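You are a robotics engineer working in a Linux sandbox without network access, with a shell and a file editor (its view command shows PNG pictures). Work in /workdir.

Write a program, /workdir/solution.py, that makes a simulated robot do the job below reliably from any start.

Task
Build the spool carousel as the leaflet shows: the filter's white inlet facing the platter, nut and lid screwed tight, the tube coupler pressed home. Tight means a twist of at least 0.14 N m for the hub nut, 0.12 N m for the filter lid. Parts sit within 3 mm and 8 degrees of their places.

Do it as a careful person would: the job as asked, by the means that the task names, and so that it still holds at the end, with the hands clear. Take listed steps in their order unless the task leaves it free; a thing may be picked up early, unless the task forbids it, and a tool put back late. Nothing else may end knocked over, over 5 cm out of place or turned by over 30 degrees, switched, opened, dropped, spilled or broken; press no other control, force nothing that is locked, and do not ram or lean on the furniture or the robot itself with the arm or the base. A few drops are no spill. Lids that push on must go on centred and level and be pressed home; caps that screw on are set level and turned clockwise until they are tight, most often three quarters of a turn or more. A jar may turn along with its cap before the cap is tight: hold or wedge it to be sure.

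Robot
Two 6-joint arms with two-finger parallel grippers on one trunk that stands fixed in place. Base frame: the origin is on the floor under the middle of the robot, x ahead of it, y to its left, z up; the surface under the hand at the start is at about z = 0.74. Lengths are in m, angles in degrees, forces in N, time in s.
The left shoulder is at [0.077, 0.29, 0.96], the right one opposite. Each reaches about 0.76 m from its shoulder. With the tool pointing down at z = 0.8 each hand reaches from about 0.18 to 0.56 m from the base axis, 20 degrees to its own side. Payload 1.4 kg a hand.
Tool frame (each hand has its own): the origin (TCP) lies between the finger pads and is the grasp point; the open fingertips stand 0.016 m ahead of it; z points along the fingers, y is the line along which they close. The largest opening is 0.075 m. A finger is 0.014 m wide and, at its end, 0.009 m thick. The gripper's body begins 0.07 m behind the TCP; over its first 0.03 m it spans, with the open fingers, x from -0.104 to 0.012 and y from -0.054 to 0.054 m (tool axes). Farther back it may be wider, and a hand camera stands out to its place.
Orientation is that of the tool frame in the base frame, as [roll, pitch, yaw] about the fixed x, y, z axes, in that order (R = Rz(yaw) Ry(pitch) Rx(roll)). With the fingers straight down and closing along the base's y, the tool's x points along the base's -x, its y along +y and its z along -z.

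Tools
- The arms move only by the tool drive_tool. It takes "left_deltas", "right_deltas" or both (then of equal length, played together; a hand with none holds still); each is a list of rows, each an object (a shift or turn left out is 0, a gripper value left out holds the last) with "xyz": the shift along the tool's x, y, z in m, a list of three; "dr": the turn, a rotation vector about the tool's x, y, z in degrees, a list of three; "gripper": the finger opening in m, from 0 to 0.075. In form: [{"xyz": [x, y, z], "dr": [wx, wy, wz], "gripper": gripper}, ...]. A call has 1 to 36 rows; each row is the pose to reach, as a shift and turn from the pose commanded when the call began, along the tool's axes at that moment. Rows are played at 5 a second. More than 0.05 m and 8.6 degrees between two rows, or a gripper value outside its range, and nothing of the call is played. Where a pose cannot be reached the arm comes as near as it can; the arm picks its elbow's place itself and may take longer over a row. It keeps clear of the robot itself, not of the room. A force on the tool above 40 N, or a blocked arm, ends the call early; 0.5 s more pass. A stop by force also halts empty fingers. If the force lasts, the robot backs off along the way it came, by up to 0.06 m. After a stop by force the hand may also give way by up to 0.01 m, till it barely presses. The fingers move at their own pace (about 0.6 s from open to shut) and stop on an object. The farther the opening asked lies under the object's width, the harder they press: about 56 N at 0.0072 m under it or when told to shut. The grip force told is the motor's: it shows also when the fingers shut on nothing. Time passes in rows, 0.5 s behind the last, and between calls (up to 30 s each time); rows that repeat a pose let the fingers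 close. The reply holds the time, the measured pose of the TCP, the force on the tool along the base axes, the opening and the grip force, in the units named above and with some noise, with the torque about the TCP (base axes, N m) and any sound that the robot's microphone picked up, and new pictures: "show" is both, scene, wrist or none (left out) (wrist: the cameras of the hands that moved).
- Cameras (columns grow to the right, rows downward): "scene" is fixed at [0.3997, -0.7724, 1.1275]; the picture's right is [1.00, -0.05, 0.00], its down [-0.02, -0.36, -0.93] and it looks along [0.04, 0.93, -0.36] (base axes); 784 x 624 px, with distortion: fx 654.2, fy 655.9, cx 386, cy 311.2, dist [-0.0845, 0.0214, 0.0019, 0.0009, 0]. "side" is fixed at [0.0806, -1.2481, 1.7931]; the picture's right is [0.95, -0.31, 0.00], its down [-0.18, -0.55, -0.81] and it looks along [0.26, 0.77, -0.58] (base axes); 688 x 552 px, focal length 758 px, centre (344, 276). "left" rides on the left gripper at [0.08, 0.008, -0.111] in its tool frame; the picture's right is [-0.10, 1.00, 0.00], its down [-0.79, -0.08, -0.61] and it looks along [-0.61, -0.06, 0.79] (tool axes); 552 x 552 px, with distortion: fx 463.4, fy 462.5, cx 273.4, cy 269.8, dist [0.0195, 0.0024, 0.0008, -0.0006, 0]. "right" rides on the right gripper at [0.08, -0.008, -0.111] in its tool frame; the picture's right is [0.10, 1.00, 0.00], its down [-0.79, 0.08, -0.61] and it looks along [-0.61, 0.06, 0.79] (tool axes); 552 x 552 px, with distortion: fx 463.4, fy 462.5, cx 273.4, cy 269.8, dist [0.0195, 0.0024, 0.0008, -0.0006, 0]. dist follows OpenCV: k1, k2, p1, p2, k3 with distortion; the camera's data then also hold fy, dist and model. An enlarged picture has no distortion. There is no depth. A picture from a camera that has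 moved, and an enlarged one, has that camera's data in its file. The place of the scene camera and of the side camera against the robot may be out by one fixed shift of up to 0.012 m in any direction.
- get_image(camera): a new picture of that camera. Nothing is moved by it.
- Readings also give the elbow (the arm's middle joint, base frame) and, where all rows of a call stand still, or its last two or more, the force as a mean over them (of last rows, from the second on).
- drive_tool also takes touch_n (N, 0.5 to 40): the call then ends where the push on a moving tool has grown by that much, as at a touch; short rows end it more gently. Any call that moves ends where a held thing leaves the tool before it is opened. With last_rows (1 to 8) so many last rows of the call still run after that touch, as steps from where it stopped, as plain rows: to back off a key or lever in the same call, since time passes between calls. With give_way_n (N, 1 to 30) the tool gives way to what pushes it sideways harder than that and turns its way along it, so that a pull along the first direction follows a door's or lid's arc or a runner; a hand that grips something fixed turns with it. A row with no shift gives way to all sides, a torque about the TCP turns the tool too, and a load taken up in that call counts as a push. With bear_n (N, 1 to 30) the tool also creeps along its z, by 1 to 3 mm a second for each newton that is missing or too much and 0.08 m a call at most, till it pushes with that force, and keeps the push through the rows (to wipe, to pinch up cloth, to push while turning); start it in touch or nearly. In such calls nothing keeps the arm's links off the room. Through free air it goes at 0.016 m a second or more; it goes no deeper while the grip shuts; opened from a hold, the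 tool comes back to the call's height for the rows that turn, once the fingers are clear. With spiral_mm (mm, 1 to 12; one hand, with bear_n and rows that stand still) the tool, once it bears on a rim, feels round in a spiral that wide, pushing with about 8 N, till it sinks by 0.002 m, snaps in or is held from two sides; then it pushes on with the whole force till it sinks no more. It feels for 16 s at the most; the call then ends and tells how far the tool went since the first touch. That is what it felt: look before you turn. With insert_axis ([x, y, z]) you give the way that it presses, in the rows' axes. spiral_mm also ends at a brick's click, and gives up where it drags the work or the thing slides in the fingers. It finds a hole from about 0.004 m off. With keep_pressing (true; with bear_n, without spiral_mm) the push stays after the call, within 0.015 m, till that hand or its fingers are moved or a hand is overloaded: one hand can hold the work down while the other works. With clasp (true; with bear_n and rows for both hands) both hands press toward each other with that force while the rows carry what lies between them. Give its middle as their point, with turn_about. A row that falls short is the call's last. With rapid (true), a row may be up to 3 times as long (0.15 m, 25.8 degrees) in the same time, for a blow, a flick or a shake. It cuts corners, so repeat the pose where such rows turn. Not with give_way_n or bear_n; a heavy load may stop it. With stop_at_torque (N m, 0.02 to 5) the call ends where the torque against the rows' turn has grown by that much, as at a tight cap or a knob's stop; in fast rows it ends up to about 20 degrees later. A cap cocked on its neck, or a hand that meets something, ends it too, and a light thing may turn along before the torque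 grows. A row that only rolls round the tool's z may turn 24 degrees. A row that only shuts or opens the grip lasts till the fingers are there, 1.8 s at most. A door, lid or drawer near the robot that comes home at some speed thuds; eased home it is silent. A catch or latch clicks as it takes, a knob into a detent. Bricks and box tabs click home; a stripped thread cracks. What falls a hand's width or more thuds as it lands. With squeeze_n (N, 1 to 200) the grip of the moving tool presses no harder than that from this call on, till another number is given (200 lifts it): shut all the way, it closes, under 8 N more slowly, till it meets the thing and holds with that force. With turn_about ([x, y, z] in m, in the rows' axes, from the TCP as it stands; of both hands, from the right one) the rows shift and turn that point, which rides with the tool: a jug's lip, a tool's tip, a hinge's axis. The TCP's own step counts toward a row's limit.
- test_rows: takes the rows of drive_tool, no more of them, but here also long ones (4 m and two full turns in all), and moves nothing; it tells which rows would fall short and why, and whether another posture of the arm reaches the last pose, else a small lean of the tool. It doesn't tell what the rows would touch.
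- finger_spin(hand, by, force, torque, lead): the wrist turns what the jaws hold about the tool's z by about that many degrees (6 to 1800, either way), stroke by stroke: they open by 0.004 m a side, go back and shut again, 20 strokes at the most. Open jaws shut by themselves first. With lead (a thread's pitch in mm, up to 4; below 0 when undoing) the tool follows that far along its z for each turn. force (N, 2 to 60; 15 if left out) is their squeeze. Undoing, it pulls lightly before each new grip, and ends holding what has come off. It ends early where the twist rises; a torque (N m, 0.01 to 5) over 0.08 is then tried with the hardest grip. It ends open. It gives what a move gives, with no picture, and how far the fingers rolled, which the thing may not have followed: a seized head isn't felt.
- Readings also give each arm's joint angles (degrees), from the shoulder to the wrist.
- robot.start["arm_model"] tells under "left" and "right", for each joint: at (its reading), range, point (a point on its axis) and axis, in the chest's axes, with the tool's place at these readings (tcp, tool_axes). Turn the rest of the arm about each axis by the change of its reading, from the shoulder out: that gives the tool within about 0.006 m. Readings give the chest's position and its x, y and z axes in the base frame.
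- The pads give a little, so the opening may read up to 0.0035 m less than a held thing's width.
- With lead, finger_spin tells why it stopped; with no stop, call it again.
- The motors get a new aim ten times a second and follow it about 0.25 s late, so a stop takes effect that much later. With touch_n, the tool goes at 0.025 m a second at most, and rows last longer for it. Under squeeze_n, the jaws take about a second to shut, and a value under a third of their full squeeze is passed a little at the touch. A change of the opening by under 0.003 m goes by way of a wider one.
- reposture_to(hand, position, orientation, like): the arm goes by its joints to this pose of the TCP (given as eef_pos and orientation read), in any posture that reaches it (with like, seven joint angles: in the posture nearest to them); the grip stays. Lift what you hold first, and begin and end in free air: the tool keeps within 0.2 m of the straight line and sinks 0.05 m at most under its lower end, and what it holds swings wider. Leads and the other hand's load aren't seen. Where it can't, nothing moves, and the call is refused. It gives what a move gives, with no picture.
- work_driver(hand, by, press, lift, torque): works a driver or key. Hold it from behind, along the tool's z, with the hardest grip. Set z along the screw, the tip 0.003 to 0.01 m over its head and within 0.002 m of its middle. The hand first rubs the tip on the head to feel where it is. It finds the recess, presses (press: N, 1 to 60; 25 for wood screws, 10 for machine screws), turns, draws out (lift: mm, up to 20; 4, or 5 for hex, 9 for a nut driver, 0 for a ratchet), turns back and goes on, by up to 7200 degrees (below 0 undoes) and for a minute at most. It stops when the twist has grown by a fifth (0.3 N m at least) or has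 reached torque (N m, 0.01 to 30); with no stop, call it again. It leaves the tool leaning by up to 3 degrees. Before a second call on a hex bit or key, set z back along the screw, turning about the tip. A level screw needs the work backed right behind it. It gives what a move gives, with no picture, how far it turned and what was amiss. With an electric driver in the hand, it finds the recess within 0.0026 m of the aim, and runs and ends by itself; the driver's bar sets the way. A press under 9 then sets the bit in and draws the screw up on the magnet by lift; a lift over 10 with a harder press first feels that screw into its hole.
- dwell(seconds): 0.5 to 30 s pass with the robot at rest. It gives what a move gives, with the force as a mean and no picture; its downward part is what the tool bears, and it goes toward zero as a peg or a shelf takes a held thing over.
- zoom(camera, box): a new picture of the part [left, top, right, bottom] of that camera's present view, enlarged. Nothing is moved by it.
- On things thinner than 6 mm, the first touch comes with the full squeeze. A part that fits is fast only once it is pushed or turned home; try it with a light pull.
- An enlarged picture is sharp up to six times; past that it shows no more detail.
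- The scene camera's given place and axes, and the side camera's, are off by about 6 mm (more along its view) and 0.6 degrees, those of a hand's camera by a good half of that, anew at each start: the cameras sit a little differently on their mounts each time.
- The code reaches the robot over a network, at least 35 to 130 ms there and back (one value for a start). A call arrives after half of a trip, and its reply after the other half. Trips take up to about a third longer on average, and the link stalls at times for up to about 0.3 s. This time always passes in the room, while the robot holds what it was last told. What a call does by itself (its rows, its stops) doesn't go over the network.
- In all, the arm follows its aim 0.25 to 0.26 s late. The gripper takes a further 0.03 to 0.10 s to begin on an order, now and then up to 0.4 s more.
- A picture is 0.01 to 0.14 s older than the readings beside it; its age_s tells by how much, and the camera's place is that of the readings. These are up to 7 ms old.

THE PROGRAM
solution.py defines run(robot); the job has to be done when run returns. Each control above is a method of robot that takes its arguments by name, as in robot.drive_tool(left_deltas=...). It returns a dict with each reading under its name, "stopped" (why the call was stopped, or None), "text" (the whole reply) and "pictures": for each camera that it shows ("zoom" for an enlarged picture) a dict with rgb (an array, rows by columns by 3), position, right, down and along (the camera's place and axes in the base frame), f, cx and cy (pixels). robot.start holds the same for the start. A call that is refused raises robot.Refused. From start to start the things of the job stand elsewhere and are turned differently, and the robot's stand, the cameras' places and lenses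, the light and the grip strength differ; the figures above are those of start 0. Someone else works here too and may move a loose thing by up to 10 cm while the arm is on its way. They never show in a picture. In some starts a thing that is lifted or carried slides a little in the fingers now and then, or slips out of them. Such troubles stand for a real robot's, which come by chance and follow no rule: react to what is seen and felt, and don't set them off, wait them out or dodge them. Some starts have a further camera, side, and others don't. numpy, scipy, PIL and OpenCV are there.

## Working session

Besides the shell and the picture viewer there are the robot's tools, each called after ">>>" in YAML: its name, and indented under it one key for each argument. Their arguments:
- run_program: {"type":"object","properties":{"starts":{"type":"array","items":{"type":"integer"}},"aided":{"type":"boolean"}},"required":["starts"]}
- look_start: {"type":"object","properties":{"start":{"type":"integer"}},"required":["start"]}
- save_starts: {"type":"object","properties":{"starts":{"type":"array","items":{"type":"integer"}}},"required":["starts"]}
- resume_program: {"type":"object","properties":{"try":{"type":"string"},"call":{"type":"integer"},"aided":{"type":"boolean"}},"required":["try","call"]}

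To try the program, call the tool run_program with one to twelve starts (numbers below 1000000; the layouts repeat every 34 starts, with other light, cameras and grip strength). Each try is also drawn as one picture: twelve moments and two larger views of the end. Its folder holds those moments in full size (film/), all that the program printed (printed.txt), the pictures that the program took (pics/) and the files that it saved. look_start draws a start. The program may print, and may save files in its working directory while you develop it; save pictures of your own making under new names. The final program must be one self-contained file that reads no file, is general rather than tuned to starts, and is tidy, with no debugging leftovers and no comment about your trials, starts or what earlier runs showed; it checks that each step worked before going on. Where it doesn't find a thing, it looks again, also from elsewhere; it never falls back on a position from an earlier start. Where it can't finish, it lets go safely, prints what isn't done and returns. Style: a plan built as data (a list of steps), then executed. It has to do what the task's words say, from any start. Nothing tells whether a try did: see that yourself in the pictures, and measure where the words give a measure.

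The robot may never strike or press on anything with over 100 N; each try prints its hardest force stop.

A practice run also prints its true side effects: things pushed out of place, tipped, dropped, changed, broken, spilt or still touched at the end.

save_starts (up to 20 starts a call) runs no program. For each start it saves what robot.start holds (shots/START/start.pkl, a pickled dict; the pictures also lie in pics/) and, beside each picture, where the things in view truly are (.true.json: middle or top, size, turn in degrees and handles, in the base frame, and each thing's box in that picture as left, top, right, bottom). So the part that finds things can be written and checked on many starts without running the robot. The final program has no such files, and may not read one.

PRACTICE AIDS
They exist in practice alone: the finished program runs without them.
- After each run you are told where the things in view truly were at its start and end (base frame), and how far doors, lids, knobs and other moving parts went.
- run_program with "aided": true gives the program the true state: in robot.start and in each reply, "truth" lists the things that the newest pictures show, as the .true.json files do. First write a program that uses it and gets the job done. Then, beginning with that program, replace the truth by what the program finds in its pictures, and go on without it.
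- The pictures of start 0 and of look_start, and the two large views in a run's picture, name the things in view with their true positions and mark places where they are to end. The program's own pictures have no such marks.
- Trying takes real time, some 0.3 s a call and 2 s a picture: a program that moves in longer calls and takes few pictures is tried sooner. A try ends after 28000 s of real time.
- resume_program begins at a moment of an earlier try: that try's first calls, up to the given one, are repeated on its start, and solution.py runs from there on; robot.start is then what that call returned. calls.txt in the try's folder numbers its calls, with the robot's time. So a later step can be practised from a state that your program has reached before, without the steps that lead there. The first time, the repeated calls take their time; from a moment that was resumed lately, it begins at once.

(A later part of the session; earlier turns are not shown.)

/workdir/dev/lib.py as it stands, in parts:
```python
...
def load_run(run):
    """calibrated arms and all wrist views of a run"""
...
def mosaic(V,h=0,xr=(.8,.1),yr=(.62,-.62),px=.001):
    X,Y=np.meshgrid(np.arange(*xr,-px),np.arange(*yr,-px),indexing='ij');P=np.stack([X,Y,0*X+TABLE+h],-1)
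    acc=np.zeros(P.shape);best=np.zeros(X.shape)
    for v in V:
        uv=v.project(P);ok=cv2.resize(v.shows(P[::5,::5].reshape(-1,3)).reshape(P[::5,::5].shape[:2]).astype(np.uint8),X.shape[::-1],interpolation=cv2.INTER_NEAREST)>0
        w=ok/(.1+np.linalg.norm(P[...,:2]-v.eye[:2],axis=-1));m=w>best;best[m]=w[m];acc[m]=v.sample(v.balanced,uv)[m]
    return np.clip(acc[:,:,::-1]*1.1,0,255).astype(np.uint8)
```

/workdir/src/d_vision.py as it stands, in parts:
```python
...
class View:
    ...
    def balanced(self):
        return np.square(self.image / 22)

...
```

```bash
cd /workdir && cat src/d_vision.py src/e_arm.py
```

```text
# ---------------------------------------------------------------------------------------------
# Pictures
# ---------------------------------------------------------------------------------------------

GREY = 170
HUES = {'red': (350, 372), 'orange': (12, 33), 'yellow': (33, 62), 'green': (85, 145),
        'teal': (150, 190), 'blue': (198, 238), 'pink': (315, 350)}


class View:
    """A picture, its lens, the camera's pose, and the (shape, pose) pairs that hide things in it."""

    def __init__(self, picture, place=None, blockers=(), white=(1, 1, 1)):
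        self.rgb, self.blockers = np.asarray(picture['rgb']), list(blockers)
        self.focus = np.array([picture['f'], picture.get('fy', picture['f'])], float)
        self.centre = np.array([picture['cx'], picture['cy']], float)
        self.lens = np.array(picture.get('dist', np.zeros(5)), float)
        u, _, v = np.linalg.svd(np.array([picture['right'], picture['down'], picture['along']]).T)
        self.told = pose(u @ v, picture['position'])
        self.place = self.told if place is None else place
        self.image = 22 * np.sqrt(cv2.GaussianBlur((self.rgb / np.array(white)).astype(np.float32), (0, 0), 0.6))
        self.size = np.array(self.rgb.shape[1::-1])
        self.cache = {}

    @property
    def balanced(self):
        return np.square(self.image / 22)

    @property
    def eye(self):
        return self.place[:3, 3]

    def project(self, points):
        local = apply(inv(self.place), points)
        x, y = np.moveaxis(local[..., :2] / np.maximum(local[..., 2:], 1e-3), -1, 0)
        k1, k2, p1, p2, k3 = self.lens
        r2 = np.minimum(x * x + y * y, 2.0)
        gain = 1 + r2 * (k1 + r2 * (k2 + r2 * k3))
        bent = [x * gain + 2 * p1 * x * y + p2 * (r2 + 2 * x * x), y * gain + p1 * (r2 + 2 * y * y) + 2 * p2 * x * y]
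        return np.stack(bent, -1) * self.focus + self.centre

    def ray(self, pixel):
        K = np.array([[self.focus[0], 0, self.centre[0]], [0, self.focus[1], self.centre[1]], [0, 0, 1]])
        x, y = cv2.undistortPoints(np.array([[pixel]], float), K, self.lens)[0, 0]
        return self.place[:3, :3] @ [x, y, 1]

    def on_level(self, pixel, height):
        ray = self.ray(pixel)
        return self.eye + ray * (height - self.eye[2]) / min(ray[2], -1e-3)

    def pixel_size(self, point):
        return max(apply(inv(self.place), point)[2], 0.01) / self.focus[0]

    def shows(self, points, others=(), border=3):
        """Which points lie in the picture and are not hidden."""
        pixels = self.project(points)
        seen = ((pixels > border) & (pixels < self.size - 1 - border)).all(1)
        for shape, T in self.blockers + list(others):
            if seen.any():
                seen[seen] = ~shape.blocks(apply(inv(T), points[seen]), apply(inv(T), self.eye))
        return seen

    def mask(self, colour):
        """The pixels of a colour; 'dark' and 'pale' are the greys below and above the table's."""
        if not self.cache:
            hue, saturation, value = cv2.split(cv2.cvtColor(self.balanced, cv2.COLOR_RGB2HSV))
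            grey = (saturation < 0.36) | (value < 30)
            level = np.percentile(value[grey], 75) if grey.any() else 255
            self.cache = {name: ((hue - low) % 360 < high - low) & ~grey for name, (low, high) in HUES.items()}
            self.cache.update(dark=(grey & (value < 0.62 * level)), pale=grey & (value > 0.4 * level), steel=grey)
        return self.cache[colour]

    def sample(self, image, pixels):
        pixels = pixels.astype(np.float32)
        return cv2.remap(image, pixels[..., 0], pixels[..., 1], cv2.INTER_LINEAR, borderMode=cv2.BORDER_REPLICATE)

    def steps(self, pixels, normals, reach):
        """Offsets and strengths of the three sharpest steps along each normal."""
        along = np.arange(-reach - 1, reach + 1.01, 0.5)
        line = pixels[:, None] + normals[:, None] * along[:, None]
        aside = normals[:, None, ::-1] * [1.5, -1.5]
        profile = sum(self.sample(self.image, line + k * aside) for k in (-1, 0, 1)) / 3
        slope = np.linalg.norm(profile[:, 2:] - profile[:, :-2], axis=2) / 3 ** 0.5
        before, here, after = slope[:, :-2], slope[:, 1:-1], slope[:, 2:]
        peaks = np.where((here > before) & (here >= after), here, 0)
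        offsets = along[2:-2] + 0.25 * (before - after) / np.minimum(before - 2 * here + after, -1e-6)
        best = np.argsort(-peaks, 1)[:, :3]
        return np.take_along_axis(offsets, best, 1), np.take_along_axis(peaks, best, 1)


def outline(view, shape, T, others=()):
    """The visible edges of a shape, in its own frame."""
    points, tangents, weights = shape.edges(apply(inv(T), view.eye))
    seen = view.shows(apply(T, points), others)
    return points[seen], tangents[seen], weights[seen]


def edge_pixels(view, T, points, tangents):
    pixels = view.project(apply(T, points))
    return pixels, unit(view.project(apply(T, points + 1e-4 * tangents)) - pixels)[:, ::-1] * [1, -1]


def colour_share(view, shape, T, others=()):
    """The share of a shape's visible surface that has the right colour in the picture."""
    dots, colours = shape.skin(apply(inv(T), view.eye))
    dots = apply(T, dots)
    seen = view.shows(dots, others)
    pixels = view.project(dots[seen]).round().astype(int)
    right = [view.mask(c)[v, u] for c, (u, v) in zip(colours[seen], pixels)]
    return np.mean(right) if right else 0.0


def slide(view, shape, T, reach, others=()):
    """Slides a shape level by up to `reach` to where its edges fit best. Gives the pose and a score."""
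    points, tangents, weights = outline(view, shape, T, others)
    if len(points) < 12:
        return T, 0.0
    middle = apply(T, shape.middle)
    size = view.pixel_size(middle)
    shrink = int(max(1, round(min(max(reach / 14, 0.5 * MM), shape.radius / 8) / size)))
    span = int(np.clip(reach / size / shrink, 2, 40))
    if ('slopes', shrink) not in view.cache:
        view.mask('dark')
        small = cv2.resize(view.image, None, fx=1 / shrink, fy=1 / shrink, interpolation=cv2.INTER_AREA)
        dx, dy = (cv2.Sobel(cv2.GaussianBlur(small, (0, 0), 0.8), -1, *d) / 8 for d in ((1, 0), (0, 1)))
        turned = np.stack([(dx * dx - dy * dy).mean(2), (2 * dx * dy).mean(2)])
        view.cache['slopes', shrink] = np.pad(turned / (np.hypot(*turned) + 25), ((0, 0), (40, 42), (40, 42)))
    slopes = view.cache['slopes', shrink]
    every = 1 + len(points) // 200
    pixels, normals = edge_pixels(view, T, points[::every], tangents[::every])
    cells = ((pixels + 0.5) / shrink).astype(int) + 40 - span
    windows = np.lib.stride_tricks.sliding_window_view(slopes, (2 * span + 1,) * 2, (1, 2))[:, cells[:, 1], cells[:, 0]]
    doubled = np.stack([normals[:, 0] ** 2 - normals[:, 1] ** 2, 2 * normals.prod(1)]) * weights[::every]
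    scores = np.einsum('cn,cnij->ij', doubled, windows) / (weights[::every].sum() + 6)
    shift = (np.array(np.unravel_index(scores.argmax(), scores.shape))[::-1] - span) * shrink
    ray = view.ray(view.project(middle) + shift)
    level = ray[2] < -0.3 * np.linalg.norm(ray)
    depth = (middle[2] - view.eye[2]) / ray[2] if level else size * view.focus[0]
    return shifted(T, view.eye + ray * depth - middle), scores.max()


@dataclass
class Fit:
    """A pose found in pictures, with the information behind it and the share of its edges that were found."""
    pose: np.ndarray
    info: np.ndarray
    share: float
    seen: float


def fit_edges(views, shape, T, spread, start=2 * MM, others=(), prior=None):
    """Fits a shape's edges to pictures. `spread` is how far the pose may lie from `prior` (T if left out)."""
    prior = T if prior is None else prior
    stiffness = np.diag(1.0 / np.square(spread)) if np.ndim(spread) == 1 else np.linalg.inv(spread)
    for turn, scale in enumerate((1, 0.7, 0.5, 0.35, 0.2, 0.1, 0.05, 0, 0)):
        if turn % 3 == 0:
            outlines = [outline(view, shape, T, others) for view in views]
        info, pull, found, seen = np.zeros((6, 6)), np.zeros(6), 0.0, 0.0
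        for view, (points, tangents, weights) in zip(views, outlines):
            if len(points) < 6:
                continue
            size = view.pixel_size(apply(T, shape.middle))
            width = max(start * scale / size, 0.9, 0.2 * MM / size)
            pixels, normals = edge_pixels(view, T, points, tangents)
            offsets, strengths = view.steps(pixels, normals, np.ceil(2 * width))
            merit = np.where(strengths > 2, np.minimum(strengths, 15), 0) * np.exp(-0.5 * (offsets / width) ** 2)
            best = np.arange(len(points)), merit.argmax(1)
            miss, trust = offsets[best], np.clip((strengths[best] - 2) / 5, 0, 1)
            world = apply(T, points)
            local = apply(inv(view.place), world)
            across = np.c_[normals, -(normals * local[:, :2]).sum(1) / local[:, 2]] * view.focus[0] / local[:, 2:]
            across = across @ view.place[:3, :3].T
            J = np.c_[across, np.cross(world - T[:3, 3], across)]
            weight = weights * trust / (1 + (miss / (0.45 * width)) ** 2) ** 2 * min(1, 50 / weights.sum())
            weight = weight / (0.35 * width) ** 2
            info += J.T @ (J * weight[:, None])
            pull += J.T @ (weight * miss)
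            found += (weights * trust * (abs(miss) < 0.8 * width)).sum()
            seen += weights.sum()
        T = nudged(T, np.linalg.solve(info + stiffness, pull + stiffness @ difference(prior, T)))
    return Fit(T, info, found / (seen + 1e-9), seen)


# ---------------------------------------------------------------------------------------------
# The hand and the arm
# ---------------------------------------------------------------------------------------------

WIDE_OPEN = 0.075
SHELF = Shape([block('dark', (-100, 161), (-445, 445), (810, 863))])


class Hand:
    """The gripper at some opening: the outline of its fingers, and what it hides from its camera."""

    OUTLINES = ([(6.04, 2.62, 16), (6.12, 7.34, -11.05), (6.33, 20.92, -44)],
                [(5.5, 0, 16), (-4.86, 0, 16), (-17.55, 0.05, 2.18), (-47.5, 2.08, -31)])
    PIECES = ([(x, y, z) for xs, ys, z in (((-5.5, 6.5), (-0.5, 3.6), 17), ((-31, 6.7), (-0.5, 8.2), -11))
               for x in xs for y in ys],
              [(x, y, z) for xs, ys, z in (((-31, 6.7), (-0.5, 8.2), -10), ((-100, 7), (2, 31), -62))
               for x in xs for y in ys])
    BODY = block('dark', (-110, 13), (-80, 80), (-120, -56))
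    middle = np.zeros(3)

    def __init__(self, opening):
        self.half = opening / 2 / MM
        self.solids = [self.BODY] + [Convex('dark', finger) for piece in self.PIECES for finger in self.pair(piece)]

    def pair(self, points):
        return [(np.array(points) + [0, self.half, 0]) * [1, side, 1] for side in (-1, 1)]

    def edges(self, eye):
        lines = [(a * MM, b * MM) for o in self.OUTLINES for line in self.pair(o) for a, b in zip(line, line[1:])]
        points = np.vstack([a + np.outer(np.linspace(0.15, 0.85, 12), b - a) for a, b in lines])
        return points, np.repeat([unit(b - a) for a, b in lines], 12, 0), np.ones(len(points))

    def blocks(self, points, eye):
        return np.any([solid.blocks(points, eye) for solid in self.solids], 0)


class Arm:
    """One arm. The poses it takes and gives are true ones; its calibration relates them to the motors'."""

    STIFFNESS = np.array([80.0, 80.0, 80.0, 10.0, 10.0, 10.0])
    FRICTION = np.array([0.22, 0.7, 0.65, 0.42, 0.38, 0.33]) * DEG
    # Rows: joint offsets, flex per N m of weight, play, the shoulder's step and the hand's step.
    UNITS = np.array([[DEG] * 6] * 3 + [[MM] * 3 + [DEG] * 3] * 2)
    USUAL = UNITS * [[0] * 6, [0, 0.04, 0.06, 0.45, 0.35, 0], [0.13, 0, 0, 0.02, 0.05, 0.05], [0] * 6, [0] * 6]
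    SPREAD = UNITS * [[2.5] * 6, [0.001, 0.04, 0.06, 0.15, 0.15, 0.001], [0.05, 0.02, 0.03, 0.02, 0.03, 0.03],
                      [5, 5, 5, 1, 1, 0.001], [1, 1, 1.5, 0.15, 0.15, 0.1]]

    def __init__(self, robot, name, side):
        self.robot, self.name, self.chain = robot, name, Chain(side)
        self.mount, self.white = np.eye(4), np.ones(3)
        self.lags = np.array([-self.FRICTION, self.FRICTION])
        self.slack = np.zeros(6)
        self.q = None
        self.take(robot.start)
        self.adjust(self.USUAL)
        self.aim = self.chain.forward(self.q)
        self.lens = View(robot.start['pictures'][name])
        self.told_camera = inv(self.aim) @ self.lens.told

    # Readings and calibration

    def take(self, reply):
        self.reply = reply
        turn = Rotation.from_euler('xyz', self.reading('orientation'), degrees=True).as_matrix()
        q = self.chain.inverse(pose(turn, self.reading('eef_pos')))
        if np.isnan(q).any():
            q = self.reading('joint angles')[[0, 1, 3, 4, 5, 6]] * DEG
        if self.q is not None:
            self.slack = np.clip(self.slack + (q - self.q) / (0.15 * DEG), -1, 1)
        self.q = q
        self.width = float(self.reading('grip_width'))

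    def reading(self, name):
        return np.array(self.reply[f'{self.name}_{name}'], float)

    def adjust(self, errors):
        self.errors = errors
        self.offsets, self.flex, self.play = errors[:3]
        self.true = Chain(self.chain.side, *errors[3:])
        self.goal = self.pose

    def deviation(self, q, slack):
        return self.offsets + self.flex * self.chain.gravity(q) - self.play * slack

    @property
    def pose(self):
        return self.true.forward(self.q + self.deviation(self.q, self.slack))

    @property
    def camera(self):
        """The camera's pose in the tool's frame."""
        return self.mount @ self.told_camera

    def motors(self, T):
        """The motor angles that put the tool at a true pose, with the play in the middle."""
        q = self.true.inverse(T)
        if np.isnan(q).any():
            raise Trouble(f'the {self.name} arm cannot reach that far')
        return q - self.deviation(q - self.offsets, 0)

    def room(self, T):
        q = self.true.inverse(T)
        return np.minimum(Chain.room(q), Chain.room(q - self.offsets))

    # Pictures

    def view(self, picture, q, slack, opening):
        tool = self.true.forward(q + self.deviation(q, slack))
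        view = View(picture, blockers=[(Hand(opening), tool), (SHELF, np.eye(4))], white=self.white)
        view.place = tool @ self.mount @ inv(self.chain.forward(q)) @ view.told
        view.tool, view.source = tool, (picture, q, slack, opening)
        return view

    def look(self):
        """A fresh picture from the hand's camera."""
        reply = self.reply
        if self.name not in reply.get('pictures', {}):
            reply = self.robot.get_image(camera=self.name)
        self.reply = dict(self.reply, pictures={})
        return self.view(reply['pictures'][self.name], self.q, self.slack, self.width)

    def zoom(self, point, radius):
        """An enlarged picture of what lies within `radius` of a point."""
        self.lens.place = self.pose @ self.camera
        size = self.lens.size
        half = int(np.clip(radius / self.lens.pixel_size(point), size.min() / 8, size.min() / 2 - 1))
        u, v = np.clip(self.lens.project(point), half, size - half).astype(int).tolist()
        reply = self.robot.zoom(camera=self.name, box=[u - half, v - half, u + half, v + half])
        return self.view(reply['pictures']['zoom'], self.q, self.slack, self.width)

    # Motion

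    def drive(self, qs, grip=None, show=False, **options):
        """Commands motor angles, one set a row; steps that are too long for a row are divided."""
        aims, last = [], self.aim
        for q in qs:
            step = difference(self.chain.forward(q), last)
            count = int(max(np.linalg.norm(step[:3]) / 0.048, np.linalg.norm(step[3:]) / (8.3 * DEG))) + 1
            aims += [nudged(last, step * (k + 1) / count) for k in range(count)]
            last = aims[-1]
        for first in range(0, len(aims), 36):
            batch = aims[first:first + 36]
            deltas = [inv(self.aim) @ aim for aim in batch]
            rows = [{'xyz': d[:3, 3].tolist(), 'dr': (rotvec(d) / DEG).tolist()} for d in deltas]
            if grip is not None:
                rows[0]['gripper'] = float(np.clip(grip, 0, WIDE_OPEN))
            if show and first + 36 >= len(aims):
                options['show'] = 'wrist'
            self.take(self.robot.drive_tool(**{self.name + '_deltas': rows}, **options))
            self.aim = batch[-1]
            why = self.reply['stopped'] or next((v for k, v in self.reply.items() if 'out of reach' in k), None)
            if why:
                self.anchor()
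                raise Trouble(f'the {self.name} arm was stopped: {why}')

    @property
    def command(self):
        return self.chain.inverse(self.aim)

    def anchor(self):
        """Sets the commanded pose outright, to where the arm is."""
        T = self.chain.forward(self.q)
        angles = Rotation.from_matrix(T[:3, :3]).as_euler('xyz', degrees=True)
        with suppress(self.robot.Refused):
            self.take(self.robot.reposture_to(hand=self.name, position=T[:3, 3].tolist(), orientation=angles.tolist()))
        self.aim, self.goal, self.lags = T, self.pose, np.array([-self.FRICTION, self.FRICTION])

    def lead(self, way):
        """What must be added to each motor's command to overcome friction and play, going `way` (-1 to 1)."""
        return self.lags.mean(0) + way * (self.lags[1] - self.lags[0]) / 2

    def pushing(self, q, wrench):
        """What must be added to the motors' commands for the tool to exert a wrench."""
        return self.chain.jacobian(q, self.chain.forward(q)[:3, 3]).T @ wrench / self.STIFFNESS

    def follow(self, path, hold=0, grip=None, show=False, free=True, wrench=None, **options):
        """Moves through true poses, one a row. In free air it learns how far each joint trails."""
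        start = self.q - self.play * self.slack
        qs = np.array([self.motors(T) for T in path])
        way, edge, rows = np.zeros(6), start, []
        for q in qs:
            moved = abs(q - edge) > 0.04 * DEG
            way = np.where(moved, np.sign(q - edge), way)
            edge = np.where(moved, q, edge)
            rest = np.where(way == 0, self.q, q + self.play * way)
            rows.append(rest + self.lead(way) + (0 if wrench is None else self.pushing(q, wrench)))
        self.goal = path[-1]
        self.drive(rows + rows[-1:] * hold, grip, show, **options)
        if free and hold:
            trail = np.clip(rows[-1] - self.q, -3 * DEG, 3 * DEG)
            for side, lags in zip((-1, 1), self.lags):
                lags += 0.7 * (trail - lags) * (way == side)
            self.lags[1] = np.maximum(self.lags[1], self.lags[0] + 0.6 * self.FRICTION)

    def glide(self, T, step=0.03, **options):
        """Moves straight to a pose, at most `step` a row, easing in and out."""
        self.follow(straight(self.goal, T, step), **options)

    def error(self, T, point=(0, 0, 0)):
        """How far a point that rides with the tool is from where it would be with the tool at T."""
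        return apply(self.pose, point) - apply(T, point)

    def settle(self, T, tolerance, point=(0, 0, 0), tries=5, **options):
        """Closes in on a nearby pose; height counts half."""
        for _ in range(tries):
            if np.linalg.norm(self.error(T, point) * [1, 1, 0.5]) < tolerance:
                break
            self.follow([T], hold=1, **options)
        self.goal = T

    def grip(self, opening, rows=3, **options):
        self.drive([self.command] * rows, opening, **options)


def eased(length):
    """Fractions of a way that is `length` rows long at full speed."""
    count = int(np.ceil(length * 1.3 + 0.5 * (length > 0.6))) or 1
    t = np.arange(1, count + 1) / count
    return 0.4 * t + 0.6 * t * t * (3 - 2 * t)


def straight(start, end, step):
    change = difference(end, start)
    length = max(np.linalg.norm(change[:3]) / step, np.linalg.norm(change[3:]) / (8 * DEG))
    return [nudged(start, change * t) for t in eased(length)]
```

```bash
cd /workdir && cat src/f_calibration.py src/g_finding.py src/h_room.py dev/exp2.py dev/lib.py dev/harness.py dev/build.py
```

```text
# ---------------------------------------------------------------------------------------------
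# Calibration
# ---------------------------------------------------------------------------------------------

def balance_white(arm, views):
    """Takes the bulk of the pictures, which show mostly the table, for the grey of level GREY."""
    pixels = np.vstack([v.rgb[:v.size[1] // 2:8, ::8].reshape(-1, 3) for v in views]).astype(float)
    pixels = pixels[(pixels.min(1) > 0.6 * np.median(pixels)) & (pixels.max(1) < 250)]
    level = pixels.mean(1, keepdims=True)
    arm.white = np.median(pixels / level, 0) * np.median(level) / GREY


def find_mount(arm, views):
    """Finds how the camera sits on the hand from the outline of the fingers in its pictures."""
    hand = Hand(np.mean([v.source[3] for v in views]))
    frames = [View(v.source[0], arm.told_camera) for v in views]
    hand.radius, best = 0.02, None
    for frame in frames:
        for depth in (-0.008, -0.004, 0, 0.004, 0.008):
            guess = slide(frame, hand, pose(p=arm.told_camera[:3, 2] * depth), 0.012)[0]
            fit = fit_edges([frame], hand, guess, [0.01] * 3 + [0.4 * DEG] * 3, start=2.5 * MM)
            if best is None or fit.share > best.share:
                best = fit
        if best.share > 0.85:
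            break
    fit = fit_edges(frames, hand, best.pose, [0.01] * 3 + [0.3 * DEG] * 3, 1.5 * MM, prior=np.eye(4))
    if fit.share < 0.5:
        raise Trouble(f'the {arm.name} camera does not show the fingers clearly')
    arm.mount = inv(fit.pose)


def lever(arm):
    """Turns a step about one point into the step of a point that lies at `arm` from it."""
    return np.block([[np.eye(3), np.cross(np.eye(3), arm).T], [np.zeros((3, 3)), np.eye(3)]])


def calibrate(arm, sightings, base, spread):
    """Fits an arm's errors to (view, fit) sightings of the base, which lies within `spread` of `base`.

    Gives the base's pose and by how many standard deviations each sighting misses it.
    """
    noise = np.diag([(0.3 * MM) ** 2] * 3 + [(0.08 * DEG) ** 2] * 3)
    facts = [(*view.source[1:3], inv(view.tool) @ fit.pose, np.linalg.inv(np.linalg.inv(fit.info + np.eye(6)) + noise))
             for view, fit in sightings]
    scales, x = np.r_[arm.SPREAD.ravel(), spread], np.zeros(36)
    for tolerance in (1e3, 1e3, 30, 10, 5, 3, 3, 3):
        info, pull, misses = np.eye(36), -x, []
        arm.adjust(arm.USUAL + (x * scales)[:30].reshape(5, 6))
        found = nudged(base, (x * scales)[30:])
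        for q, slack, seen, weight in facts:
            angles = q + arm.deviation(q, slack)
            tool = arm.true.forward(angles)
            miss, point = difference(found, tool @ seen), (tool @ seen)[:3, 3]
            joints = arm.true.jacobian(angles, point)
            J = np.hstack([joints, joints * arm.chain.gravity(q), -joints * slack, lever(point - arm.chain.shoulder),
                           lever(point - tool[:3, 3]) @ np.kron(np.eye(2), tool[:3, :3]), -np.eye(6)]) * scales
            misses.append(np.sqrt(miss @ weight @ miss / 6))
            weighted = J.T @ weight / (1 + (misses[-1] / tolerance) ** 2) ** 2
            info, pull = info + weighted @ J, pull + weighted @ miss
        x = x + np.linalg.solve(info, pull)
    return found, np.array(misses)


# ---------------------------------------------------------------------------------------------
# Finding things
# ---------------------------------------------------------------------------------------------

def blobs(view, colour, height, areas):
    """Where patches of a colour lie, taken to be at `height`, with an area in the given range (mm2)."""
    mask = cv2.morphologyEx(view.mask(colour).astype(np.uint8), cv2.MORPH_CLOSE, np.ones((3, 3), np.uint8))
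    _, _, stats, centres = cv2.connectedComponentsWithStats(mask)
    found = []
    for area, centre in zip(stats[1:, cv2.CC_STAT_AREA], centres[1:]):
        if area >= 8:
            point = view.on_level(centre, height)
            if areas[0] < area * (view.pixel_size(point) / MM) ** 2 < areas[1] and on_bench(point):
                found.append(point)
    return found


def on_bench(point):
    """Whether a point is on the part of the table that the arms work on."""
    return 0.12 < point[0] < 0.76 and abs(point[1]) < 0.58


def find_base(view, others=lambda T: ()):
    """Searches a picture for the base by its orange socket, allowing for an uncalibrated camera."""
    shape, best = SHAPES['base'], None
    loose = [0.03] * 3 + [4 * DEG] * 3
    for point in blobs(view, 'orange', TABLE + 0.016, (120, 1400)):
        guesses = [pose(rot(UP * a), [*point[:2], TABLE]) @ at(-120) for a in np.arange(0, 360, 7.5) * DEG]
        shares = [colour_share(view, shape, T, others(T)) for T in guesses]
        for i in np.argsort(shares)[::-1][:3]:
            if shares[i] > 0.55:
                T = slide(view, shape, guesses[i], 0.012, others(guesses[i]))[0]
                for start in (10 * MM, 3 * MM):
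                    fit = fit_edges([view], shape, T, loose, start, others(T))
                    T = fit.pose
                if fit.share > 0.6 and fit.seen > 120 and (best is None or fit.share > best.share):
                    best = fit
    return best


# ---------------------------------------------------------------------------------------------
# Keeping clear of things
# ---------------------------------------------------------------------------------------------

def hull(opening):
    """Spheres (x, y, z, radius) that cover the hand and its camera, in the tool's frame."""
    half = opening / 2 / MM
    finger = [(x, y, z, 1) for x in (-6, 0, 6) for y in (1, 8) for z in (15, 7)]
    finger += [(x, 4.5, z, 5) for z, far in ((4, -14), (-4, -21), (-12, -28)) for x in np.arange(2, far, -7.0)]
    finger += [(x, y, z, 8) for z, far, ys in ((-24, -38, (7,)), (-36, -52, (8, 12)), (-48, -74, (8, 17)), (-58, -96, (8, 23)))
               for x in np.arange(0, far, -12.0) for y in ys]
    spheres = [(x, side * (half + y), z, r) for x, y, z, r in finger for side in (-1, 1)]
    spheres += [(x, y, -76, 15) for x in np.linspace(-92, 0, 5) for y in np.linspace(-42, 42, 5)]
    spheres += [(-48, 0, z, 42) for z in (-115, -160, -205, -245)] + [(x, 0, -130, 14) for x in (10, 30, 50)]
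    return np.array(spheres + [(88, 0, -125, 28)]) * MM


def footprints(shape, T):
    """Upright, rounded boxes (x, y, angle, half length, half width, rounding, top) around a shape's solids."""
    boxes = []
    for solid in shape.solids:
        frame = T @ solid.frame
        corners = apply(frame, solid.corners())
        if isinstance(solid, Turned) and abs(frame[2, 2]) > 0.97:
            boxes.append((*corners[:, :2].mean(0), 0, 0, 0, solid.radius, corners[:, 2].max()))
        else:
            centre, size, angle = cv2.minAreaRect(corners[:, :2].astype(np.float32))
            boxes.append((*centre, angle * DEG, size[0] / 2, size[1] / 2, 0, corners[:, 2].max()))
    return boxes


class Room:
    """What stands on and around the table, seen as boxes that reach down to it."""

    def __init__(self, boxes=(), far=0.53, wall=0.42):
        self.boxes, self.far, self.wall = np.array(list(boxes) + footprints(SHELF, np.eye(4))), far, wall

    def clearance(self, poses, spheres):
        """The least distance from any obstacle of spheres that ride with each of some poses."""
        poses = np.asarray(poses, np.float32).reshape(-1, 4, 4)
        x, y, z = (poses[:, :3, :3] @ spheres[:, :3].T.astype(np.float32) + poses[:, :3, 3:]).transpose(1, 0, 2)
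        leaflet = (self.far - x) * np.cos(25 * DEG) + (z - TABLE) * np.sin(25 * DEG)
        gaps = np.minimum(leaflet, self.wall - y)
        for cx, cy, angle, length, width, rounding, top in self.boxes.astype(np.float32):
            if top > z.min() - 0.07:
                c, s = np.cos(angle), np.sin(angle)
                u, v = abs(c * (x - cx) + s * (y - cy)) - length, abs(c * (y - cy) - s * (x - cx)) - width
                aside = np.hypot(np.maximum(u, 0), np.maximum(v, 0)) + np.minimum(np.maximum(u, v), 0) - rounding
                above = z - top
                gap = np.hypot(np.maximum(aside, 0), np.maximum(above, 0)) + np.minimum(np.maximum(aside, above), 0)
                gaps = np.minimum(gaps, gap)
        bulky = spheres[:, 3] > 6 * MM
        return (np.where(bulky, np.minimum(gaps, z - TABLE), gaps) - spheres[:, 3]).min(1)


def bearing_of(arm, point):
    """The direction in which a point lies from an arm's shoulder."""
    return np.arctan2(*(point - arm.chain.shoulder)[1::-1])


def above(arm, T, height):
    """A pose raised by `height` and, where the arm is too short for that, drawn in towards it."""
    inward = -polar(1.0, bearing_of(arm, T[:3, 3]), 0.0)
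    poses = np.array([shifted(T, UP * height + inward * d) for d in np.arange(0, 0.1, 0.001)])
    room = arm.room(poses)
    good = room > min(2 * DEG, arm.room(T))
    return poses[good.argmax() if good.any() else room.argmax()]


def sweep(arm, start, end, step):
    """Poses along the straight line between two postures in joint space."""
    a, b = arm.true.inverse(start), arm.true.inverse(end)
    poses = [arm.true.forward(a + (b - a) * t) for t in np.linspace(0, 1, 7)]
    moves = np.array([difference(p, q) for p, q in zip(poses[1:], poses)])
    rows = 6 * max(np.linalg.norm(moves[:, :3], axis=1).max() / step, np.linalg.norm(moves[:, 3:], axis=1).max() / (8.8 * DEG))
    return [arm.true.forward(a + (b - a) * t) for t in eased(rows)]


def route(arm, end, room, spheres, step=0.045):
    """A way to a pose: up as far as needed, across, and down."""
    start, best = arm.goal, None
    wanted = min(0.022, room.clearance([start, end], spheres).min() + 0.015)
    for level in min(start[2, 3], end[2, 3]) + np.arange(0, 0.26, 0.02):
        up, down = (max(level - T[2, 3], 0) for T in (start, end))
        ends = np.array([above(arm, start, up), above(arm, end, down)])
        if arm.room(ends).min() < 0:
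            continue
        across = sweep(arm, *ends, 0.015)
        gap = room.clearance(across, spheres).min()
        if best is None or gap > best[0] + MM:
            best = gap, up, down, ends
        if gap >= wanted:
            break
    if best is None or best[0] < 2 * MM:
        raise Trouble(f'no clear way for the {arm.name} arm')
    _, up, down, ends = best
    rise = [above(arm, start, up * t) for t in eased(up / 0.035)] if up else []
    sink = [above(arm, end, down * (1 - t)) for t in eased(down / 0.03)] if down else []
    return rise + sweep(arm, *ends, step) + sink


def viewpoints(arm, point, room, distances, turns=range(-90, 91, 15), pitches=range(-25, 45, 5), margin=0.02):
    """Tool poses from which the camera sees a point well clear of the fingers, and their turns and pitches."""
    azimuth, found = bearing_of(arm, point), []
    for turn in turns:
        for pitch in pitches:
            T = tool_pose((0, 0, 0), azimuth + turn * DEG, pitch * DEG)
            for distance in distances:
                sight = apply(T @ arm.camera, unit(np.array([0, -0.19, 1])) * distance)
                found.append((shifted(T, point - sight), turn, pitch))
    poses, turns, pitches = (np.array(c) for c in zip(*found))
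    good = arm.room(poses) > 4 * DEG
    if good.any():
        good[good] = room.clearance(poses[good], hull(WIDE_OPEN)) > margin
        good[good] = ~SHELF.blocks((poses[good] @ arm.camera)[:, :3, 3], point - [0.02, 0, 0])
    return poses[good], turns[good], pitches[good]
SURVEY=[(.22,.16,.95,15,-20),(.26,.08,1,30,0),(.26,.28,1,45,0),(.3,.28,1,75,0),(.5,.28,.95,45,10),(.46,.28,1,15,10),(.46,.12,.95,-30,10),(.3,.16,1,-60,10)]
ROOM=Room([(.45,0,0,.3,.6,0,.84)])
def go(arm,T,show=True,room=ROOM):
    arm.follow(route(arm,T,room,hull(.075)),hold=2,show=show,grip=.075)
def diverse(arm,P,n):
    Q=arm.true.inverse(P);ok=(Q[:,1]>-15*DEG)&(abs(Q[:,5])<85*DEG);P=P[ok];Q=Q[ok]*[2,1.5,1.5,1.5,2.5,.7];ch=[np.linalg.norm(Q-Q.mean(0),axis=1).argmin()]
    while len(ch)<n: ch.append(np.linalg.norm(Q[:,None]-Q[ch],axis=2).min(1).argmax())
    return P[ch[:1]+sorted(ch[1:],key=lambda i:Q[i,5])]
NAMES={'ball cage':'cage','spool platter':'platter','ball bearing':'bearing','brass washer':'washer','filter post':'post','hub adapter':'adapter','filter housing':'housing','hub nut':'nut','felt wiper':'felt','steel ball':'ball','carousel base':'base'}
def run(robot):
    t0=time.time();print('clock',t0%10000)
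    robot=Rec(robot);arms=[Arm(robot,'left',1),Arm(robot,'right',-1)];out={}
    park=lambda a:tool_pose([.27,.32*a.chain.side,1.05],0,14*DEG)
    for a in arms: a.anchor();go(a,park(a),False)
    found={}
    for a in arms:
        V=[];s=a.chain.side
        for x,y,z,yaw,p in SURVEY:
            try: go(a,tool_pose([x,y*s,z],yaw*s*DEG,p*DEG))
            except Trouble as e: print(e)
            V.append(a.look())
        go(a,park(a),False)
        balance_white(a,V);find_mount(a,V);V=[a.view(*v.source) for v in V];out[a.name+'survey']=[v.source for v in V]
        F=[(v,find_base(v)) for v in V];found[a.name]=sorted([x for x in F if x[1]],key=lambda x:-(x[1].share-.5)*x[1].seen)
        print(a.name,[(round(f.share,2),int(f.seen)) for v,f in found[a.name]])
    base=max(sum(found.values(),[]),key=lambda x:(x[1].share-.5)*x[1].seen)[1].pose;base=pose(rot(UP*heading(base)),[*base[:2,3],TABLE]);spread=[.03,.03,1e-5,1e-5,1e-5,.1]
    for a in arms:
        S=[]
        for T in diverse(a,viewpoints(a,apply(base,[.025,0,0]),ROOM,(.22,.28,.35))[0],7):
            try: go(a,T)
            except Trouble as e: print(e)
            v=a.look();f=fit_edges([v],SHAPES['base'],slide(v,SHAPES['base'],base,.025)[0],[.02]*3+[2*DEG]*3,5*MM)
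            if f.share<.75: f=find_base(v) or f;print('searched',round(f.share,2))
            if f.share>.7: S.append((v,f));base,m=calibrate(a,S,base,spread)
        print(a.name,m,base[:3,3],heading(base)/DEG);print(a.errors/a.UNITS);spread=[1e-5]*6
        out[a.name]=dict(errors=a.errors,mount=a.mount,white=a.white);out[a.name+'cal']=[v.source for v,f in S]
        go(a,park(a),False)
    out['base']=base;pickle.dump(out,open('out.pkl','wb'));print('t',a.reply['t'],'real',time.time()-t0)
    import os
    if os.getcwd().endswith('start27'):
        a=arms[0];rng=np.random.default_rng(0);out['probe']=[];q0=a.command
        while len(out['probe'])<150:
            T=tool_pose(np.r_[a.chain.shoulder[:2],0]+polar(rng.uniform(.1,.26),rng.uniform(-85,40)*DEG,rng.uniform(.75,.97)),rng.uniform(-170,110)*DEG,rng.uniform(-25,40)*DEG)
            q=a.chain.inverse(T)
            if Chain.room(q)<DEG: continue
            mid=a.chain.forward(np.r_[q[0],q0[1:5],q[5]]);qs=np.r_[np.linspace(q0,a.chain.inverse(mid),7)[1:],np.linspace(a.chain.inverse(mid),q,25)[1:]]
            ds=[inv(a.aim)@a.chain.forward(x) for x in qs]
            try: r=robot.test_rows(left_deltas=[{'xyz':d[:3,3].tolist(),'dr':(rotvec(d)/DEG).tolist()} for d in ds])['text']
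            except robot.Refused as e: r='refused '+str(e)
            out['probe'].append((qs,r))
        pickle.dump(out,open('out.pkl','wb'));print(out['probe'][0][1],'real',time.time()-t0)
"""loads the src files into one namespace (development only)"""
import glob,os,sys,pickle,time
sys.path.insert(0,'/workdir/tmp')
from montage import montage
for _f in sorted(glob.glob('/workdir/src/[a-y]_*.py')):
    exec(compile(open(_f).read(),_f,'exec'),globals())
np.set_printoptions(precision=2,suppress=True,linewidth=190)
def overlay(view,items,sc=1.0,box=None,r=1):
    im=cv2.resize(view.rgb[:,:,::-1].copy(),None,fx=sc,fy=sc,interpolation=cv2.INTER_CUBIC)
    for k,it in enumerate(items):
        shape,T=it[:2];P,D,w=outline(view,shape,T,it[2] if len(it)>2 else ())
        if len(P)==0: continue
        for p,x in zip(view.project(apply(T,P)),w):
            cv2.circle(im,tuple(int(round(v*8)) for v in (p+.5)*sc-.5),8*r,[(0,0,255),(255,0,255),(0,255,0)][k%3] if x>.9 else (255,128,0),-1,cv2.LINE_AA,3)
    if box is not None:
        c=(view.project(box[0])*sc).astype(int);h=int(box[1]/view.pixel_size(box[0])*sc)
        im=cv2.getRectSubPix(im,(2*h,2*h),tuple(map(float,c)));im=cv2.resize(im,(box[2],box[2]),interpolation=cv2.INTER_AREA)
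    return im
from harness import *
def load_run(run):
    """calibrated arms and all wrist views of a run"""
    out=pickle.load(open(f'/workdir/runs/{run}/out.pkl','rb'));R=Replay(run)
    A={h:Arm(R,h,s) for h,s in(('left',1),('right',-1))}
    for h,a in A.items(): a.mount=out[h]['mount'];a.white=out[h]['white'];a.adjust(out[h]['errors'])
    V={}
    for i,(nm,kw,r) in enumerate(read(run)):
        if nm in('drive_tool','reposture_to') and isinstance(r,dict):
            h=kw.get('hand') or ('left' if 'left_deltas' in kw else 'right');a=A[h];a.take(r)
            if h in r['pictures']: V[i]=a.look();V[i].who=h
    for h,a in A.items():
        balance_white(a,[v for v in V.values() if v.who==h][:8])
    for i,v in V.items(): V[i]=A[v.who].view(*v.source);V[i].who=v.who
    return out,A,V
import json,re
NAMES={'ball cage':'cage','spool platter':'platter','ball bearing':'bearing','brass washer':'washer','filter post':'post','hub adapter':'adapter','filter housing':'housing','hub nut':'nut','felt wiper':'felt','steel ball':'ball','carousel base':'base'}
def truth(run,base):
    """true start poses, carried into the frame in which the base is at `base`"""
    s=int(re.search(r'start(\d+)',run).group(1))%34
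    th=json.load(open(f'/workdir/shots/{s}/pics/000_scene.true.json'))['things']
    P=[(NAMES.get(t['name'],t['name']),pose(rot(UP*t['yaw']*DEG),[*t['centre'][:2],t['foot_top_z'][0]]),t) for t in th]
    G=base@inv(P[0][1]@at(-34))
    return [(n,G@T,t) for n,T,t in P[1:]]
def mosaic(V,h=0,xr=(.8,.1),yr=(.62,-.62),px=.001):
    X,Y=np.meshgrid(np.arange(*xr,-px),np.arange(*yr,-px),indexing='ij');P=np.stack([X,Y,0*X+TABLE+h],-1)
    acc=np.zeros(P.shape);best=np.zeros(X.shape)
    for v in V:
        uv=v.project(P);ok=cv2.resize(v.shows(P[::5,::5].reshape(-1,3)).reshape(P[::5,::5].shape[:2]).astype(np.uint8),X.shape[::-1],interpolation=cv2.INTER_NEAREST)>0
        w=ok/(.1+np.linalg.norm(P[...,:2]-v.eye[:2],axis=-1));m=w>best;best[m]=w[m];acc[m]=v.sample(v.balanced,uv)[m]
    return np.clip(acc[:,:,::-1]*1.1,0,255).astype(np.uint8)
"""development-only wrapper: records every call so that a run can be replayed offline"""
import pickle,time,os,json,glob,cv2,numpy as np
class Rec:
    def __init__(s,robot):
        s._r=robot;s.start=robot.start;s.Refused=robot.Refused;s.n=0;s.f=open('rec.pkl','wb');s.real=0;s._dump(('start',{},robot.start))
    def _dump(s,e):
        r=e[2]
        if isinstance(r,dict):
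            r=dict(r);r['pictures']={k:dict(p,rgb=cv2.imencode('.png',np.asarray(p['rgb']),[cv2.IMWRITE_PNG_COMPRESSION,1])[1]) for k,p in r.get('pictures',{}).items()}
        pickle.dump((e[0],e[1],r),s.f);s.f.flush()
    def __getattr__(s,name):
        if name.startswith('_'): raise AttributeError(name)
        def call(**kw):
            t=time.time()
            try: r=getattr(s._r,name)(**kw)
            except s.Refused as e: s._dump((name,kw,str(e)));raise
            s.real+=time.time()-t;s.n+=1;s._dump((name,kw,r));return r
        return call
def read(run,pics=True):
    f=open(glob.glob(f'/workdir/runs/{run}/rec.pkl')[0] if '_' in run else glob.glob(f'/workdir/runs/{run}*/rec.pkl')[0],'rb')
    while True:
        try: e=pickle.load(f)
        except EOFError: return
        if isinstance(e[2],dict) and pics:
            for p in e[2]['pictures'].values(): p['rgb']=cv2.imdecode(p['rgb'],1)
        yield e
class End(BaseException): pass
class Replay:
    class Refused(Exception): pass
    def __init__(s,run,upto=10**9,skip=0):
        s.it=read(run);s.start=next(s.it)[2];s.n=0;s.upto=upto;s.real=0
        for _ in range(skip): e=next(s.it);s.n+=1
    def __getattr__(s,name):
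        if name.startswith('_'): raise AttributeError(name)
        def call(**kw):
            e=next(s.it,None)
            if e is None or s.n>=s.upto: raise End('end')
            if e[0]!=name: raise End(f'diverged at {s.n+1}: {name} vs {e[0]}')
            if isinstance(e[2],str): raise s.Refused(e[2])
            s.n+=1;return e[2]
        return call
"""build.py [tail.py] : development build with a tail;  build.py final : the clean single file"""
import glob,sys,re
src=''.join(open(f).read() for f in sorted(glob.glob('/workdir/src/[a-y]_*.py')))
if sys.argv[1]=='final':
    out=''.join(l for l in src.splitlines(True) if '#DEV' not in l)
else:
    out=src+"\nimport sys,pickle,time\nsys.path.insert(0,'/workdir/dev')\nfrom harness import *\nnp.set_printoptions(precision=2,suppress=True,linewidth=190)\n"+open('/workdir/dev/'+sys.argv[1]).read()
open('/workdir/solution.py','w').write(out)
```

View /workdir/tmp/leaflet.png

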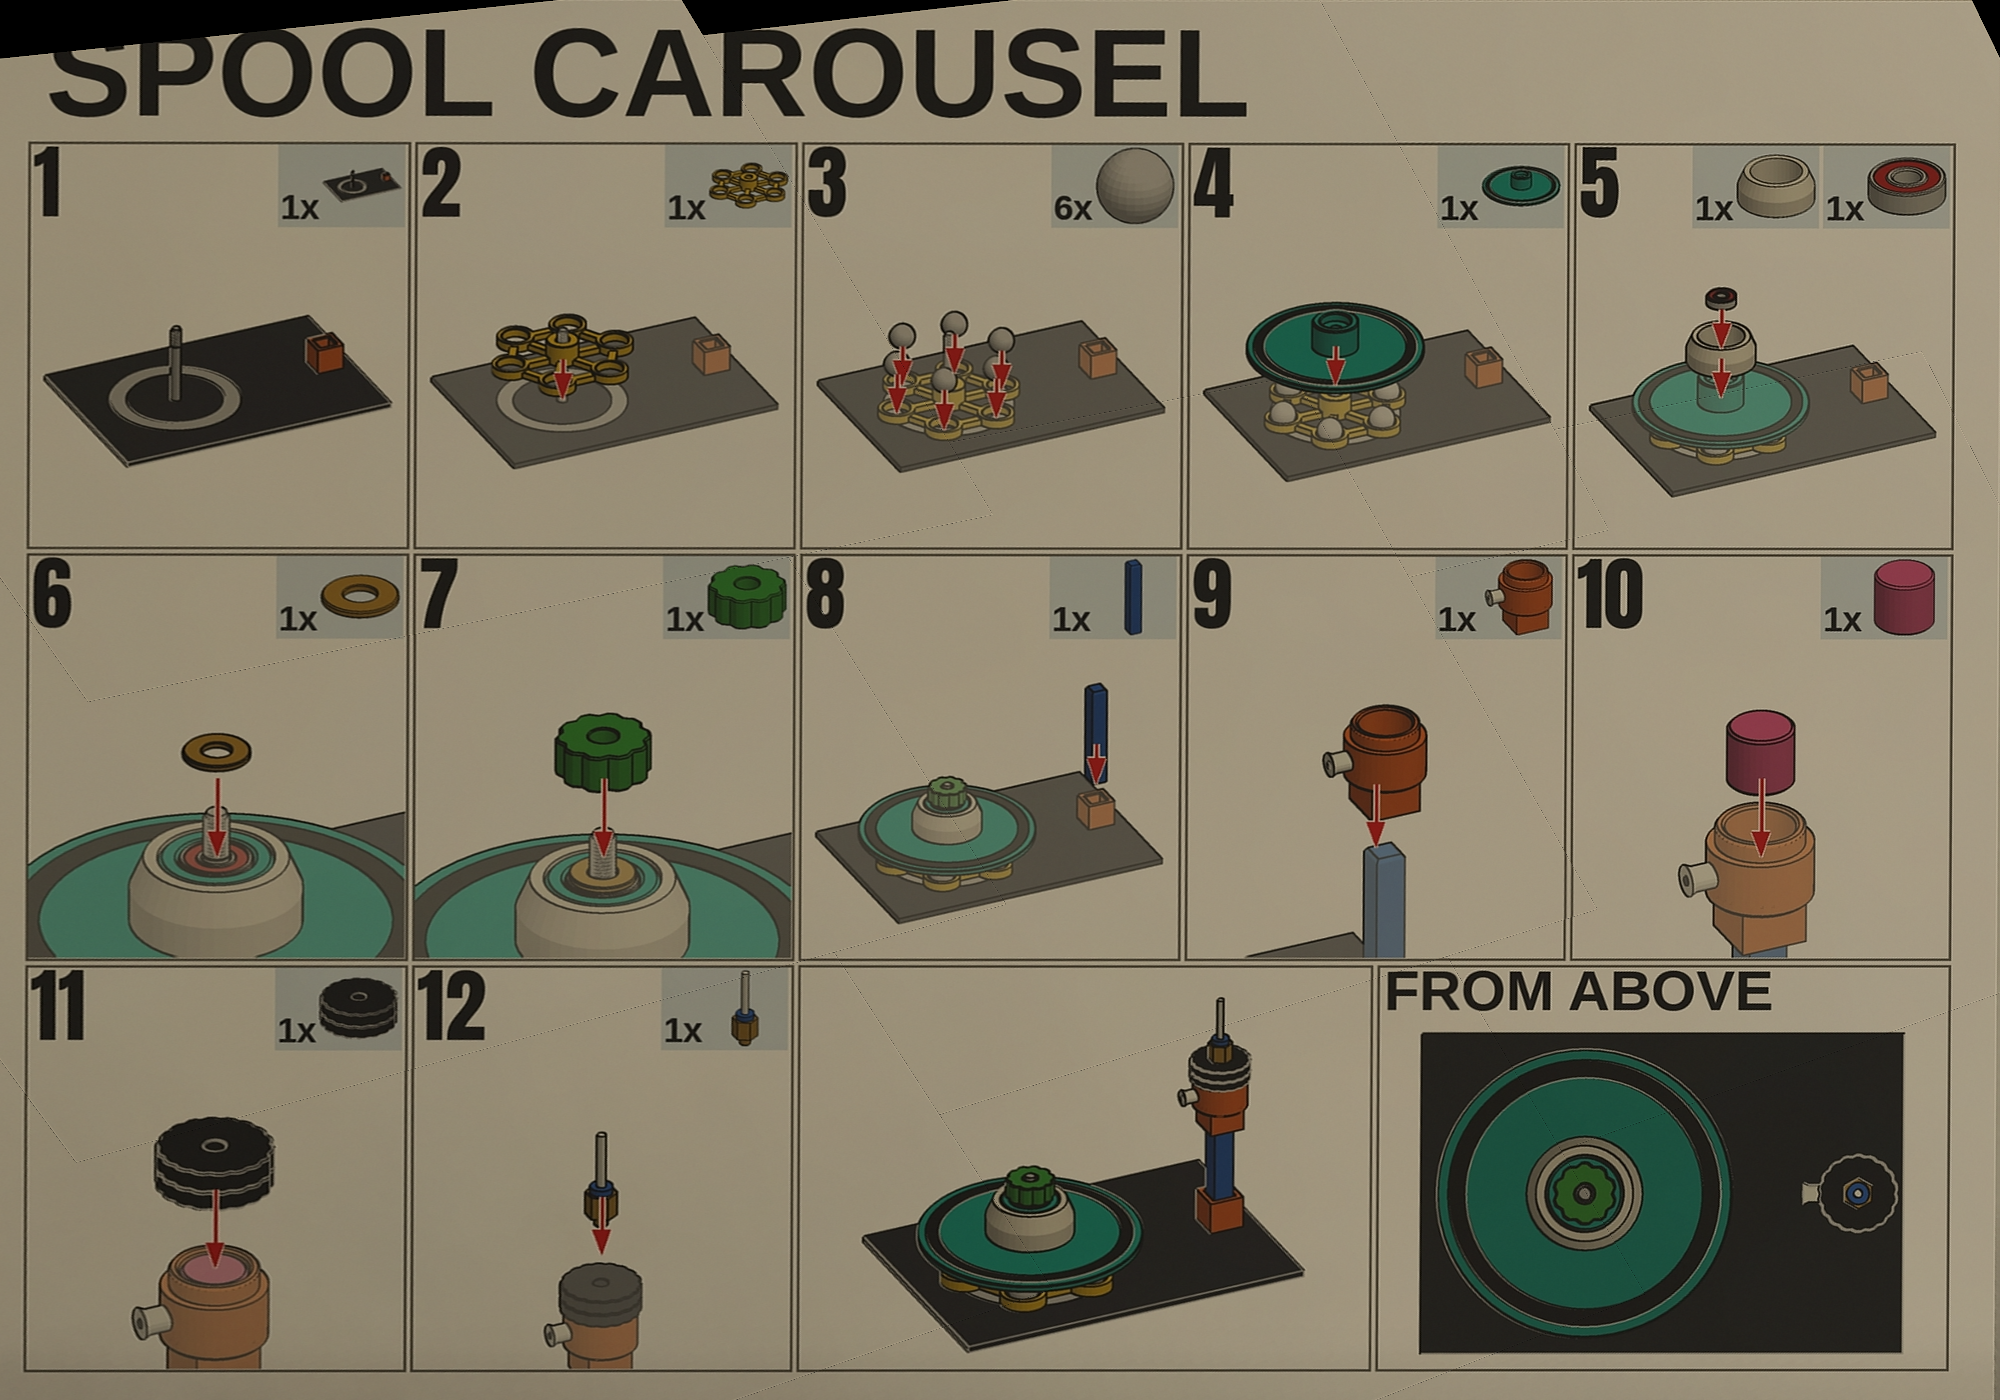

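View /workdir/start0/pics/000_scene.png

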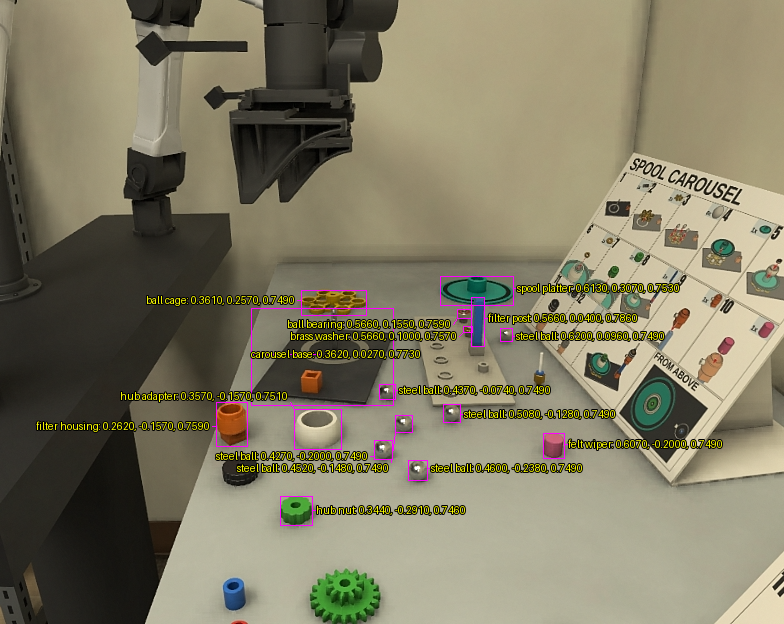

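```bash
cd /workdir && cat tmp/montage.py && cat > dev/an7.py <<'E'
from lib import *
out,A,V=load_run('012_start1')
S=[v for i,v in V.items() if i<22]
print([(i,v.who) for i,v in V.items()])
ims=[np.clip(v.balanced[:,:,::-1],0,255).astype(np.uint8) for v in S]
im=np.vstack([np.hstack(ims[k:k+4]) for k in range(0,16,4)])
cv2.imwrite('/workdir/tmp/a.png',cv2.resize(im,None,fx=.85,fy=.85,interpolation=cv2.INTER_AREA))
cv2.imwrite('/workdir/tmp/b.png',mosaic(S))
E
cd dev && python3 an7.py
```

```text
import sys, cv2, numpy as np
def montage(paths, out, cols, scale=1.0, labels=None):
    ims=[]
    for i,p in enumerate(paths):
        im=cv2.imread(p) if isinstance(p,str) else p
        if im is None: continue
        im=cv2.resize(im,None,fx=scale,fy=scale,interpolation=cv2.INTER_AREA if scale<1 else cv2.INTER_CUBIC)
        if labels: cv2.putText(im,str(labels[i]),(5,20),cv2.FONT_HERSHEY_SIMPLEX,0.6,(0,0,255),2)
        ims.append(im)
    h=max(i.shape[0] for i in ims); w=max(i.shape[1] for i in ims)
    rows=(len(ims)+cols-1)//cols
    M=np.zeros((rows*h,cols*w,3),np.uint8)
    for k,im in enumerate(ims):
        M[(k//cols)*h:(k//cols)*h+im.shape[0],(k%cols)*w:(k%cols)*w+im.shape[1]]=im
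    cv2.imwrite(out,M)
[(5, 'left'), (6, 'left'), (7, 'left'), (8, 'left'), (9, 'left'), (10, 'left'), (11, 'left'), (12, 'left'), (14, 'right'), (15, 'right'), (16, 'right'), (17, 'right'), (18, 'right'), (19, 'right'), (20, 'right'), (21, 'right'), (23, 'left'), (24, 'left'), (25, 'left'), (26, 'left'), (27, 'left'), (28, 'left'), (29, 'left'), (31, 'right'), (32, 'right'), (33, 'right'), (34, 'right'), (35, 'right'), (36, 'right'), (37, 'right')]
```

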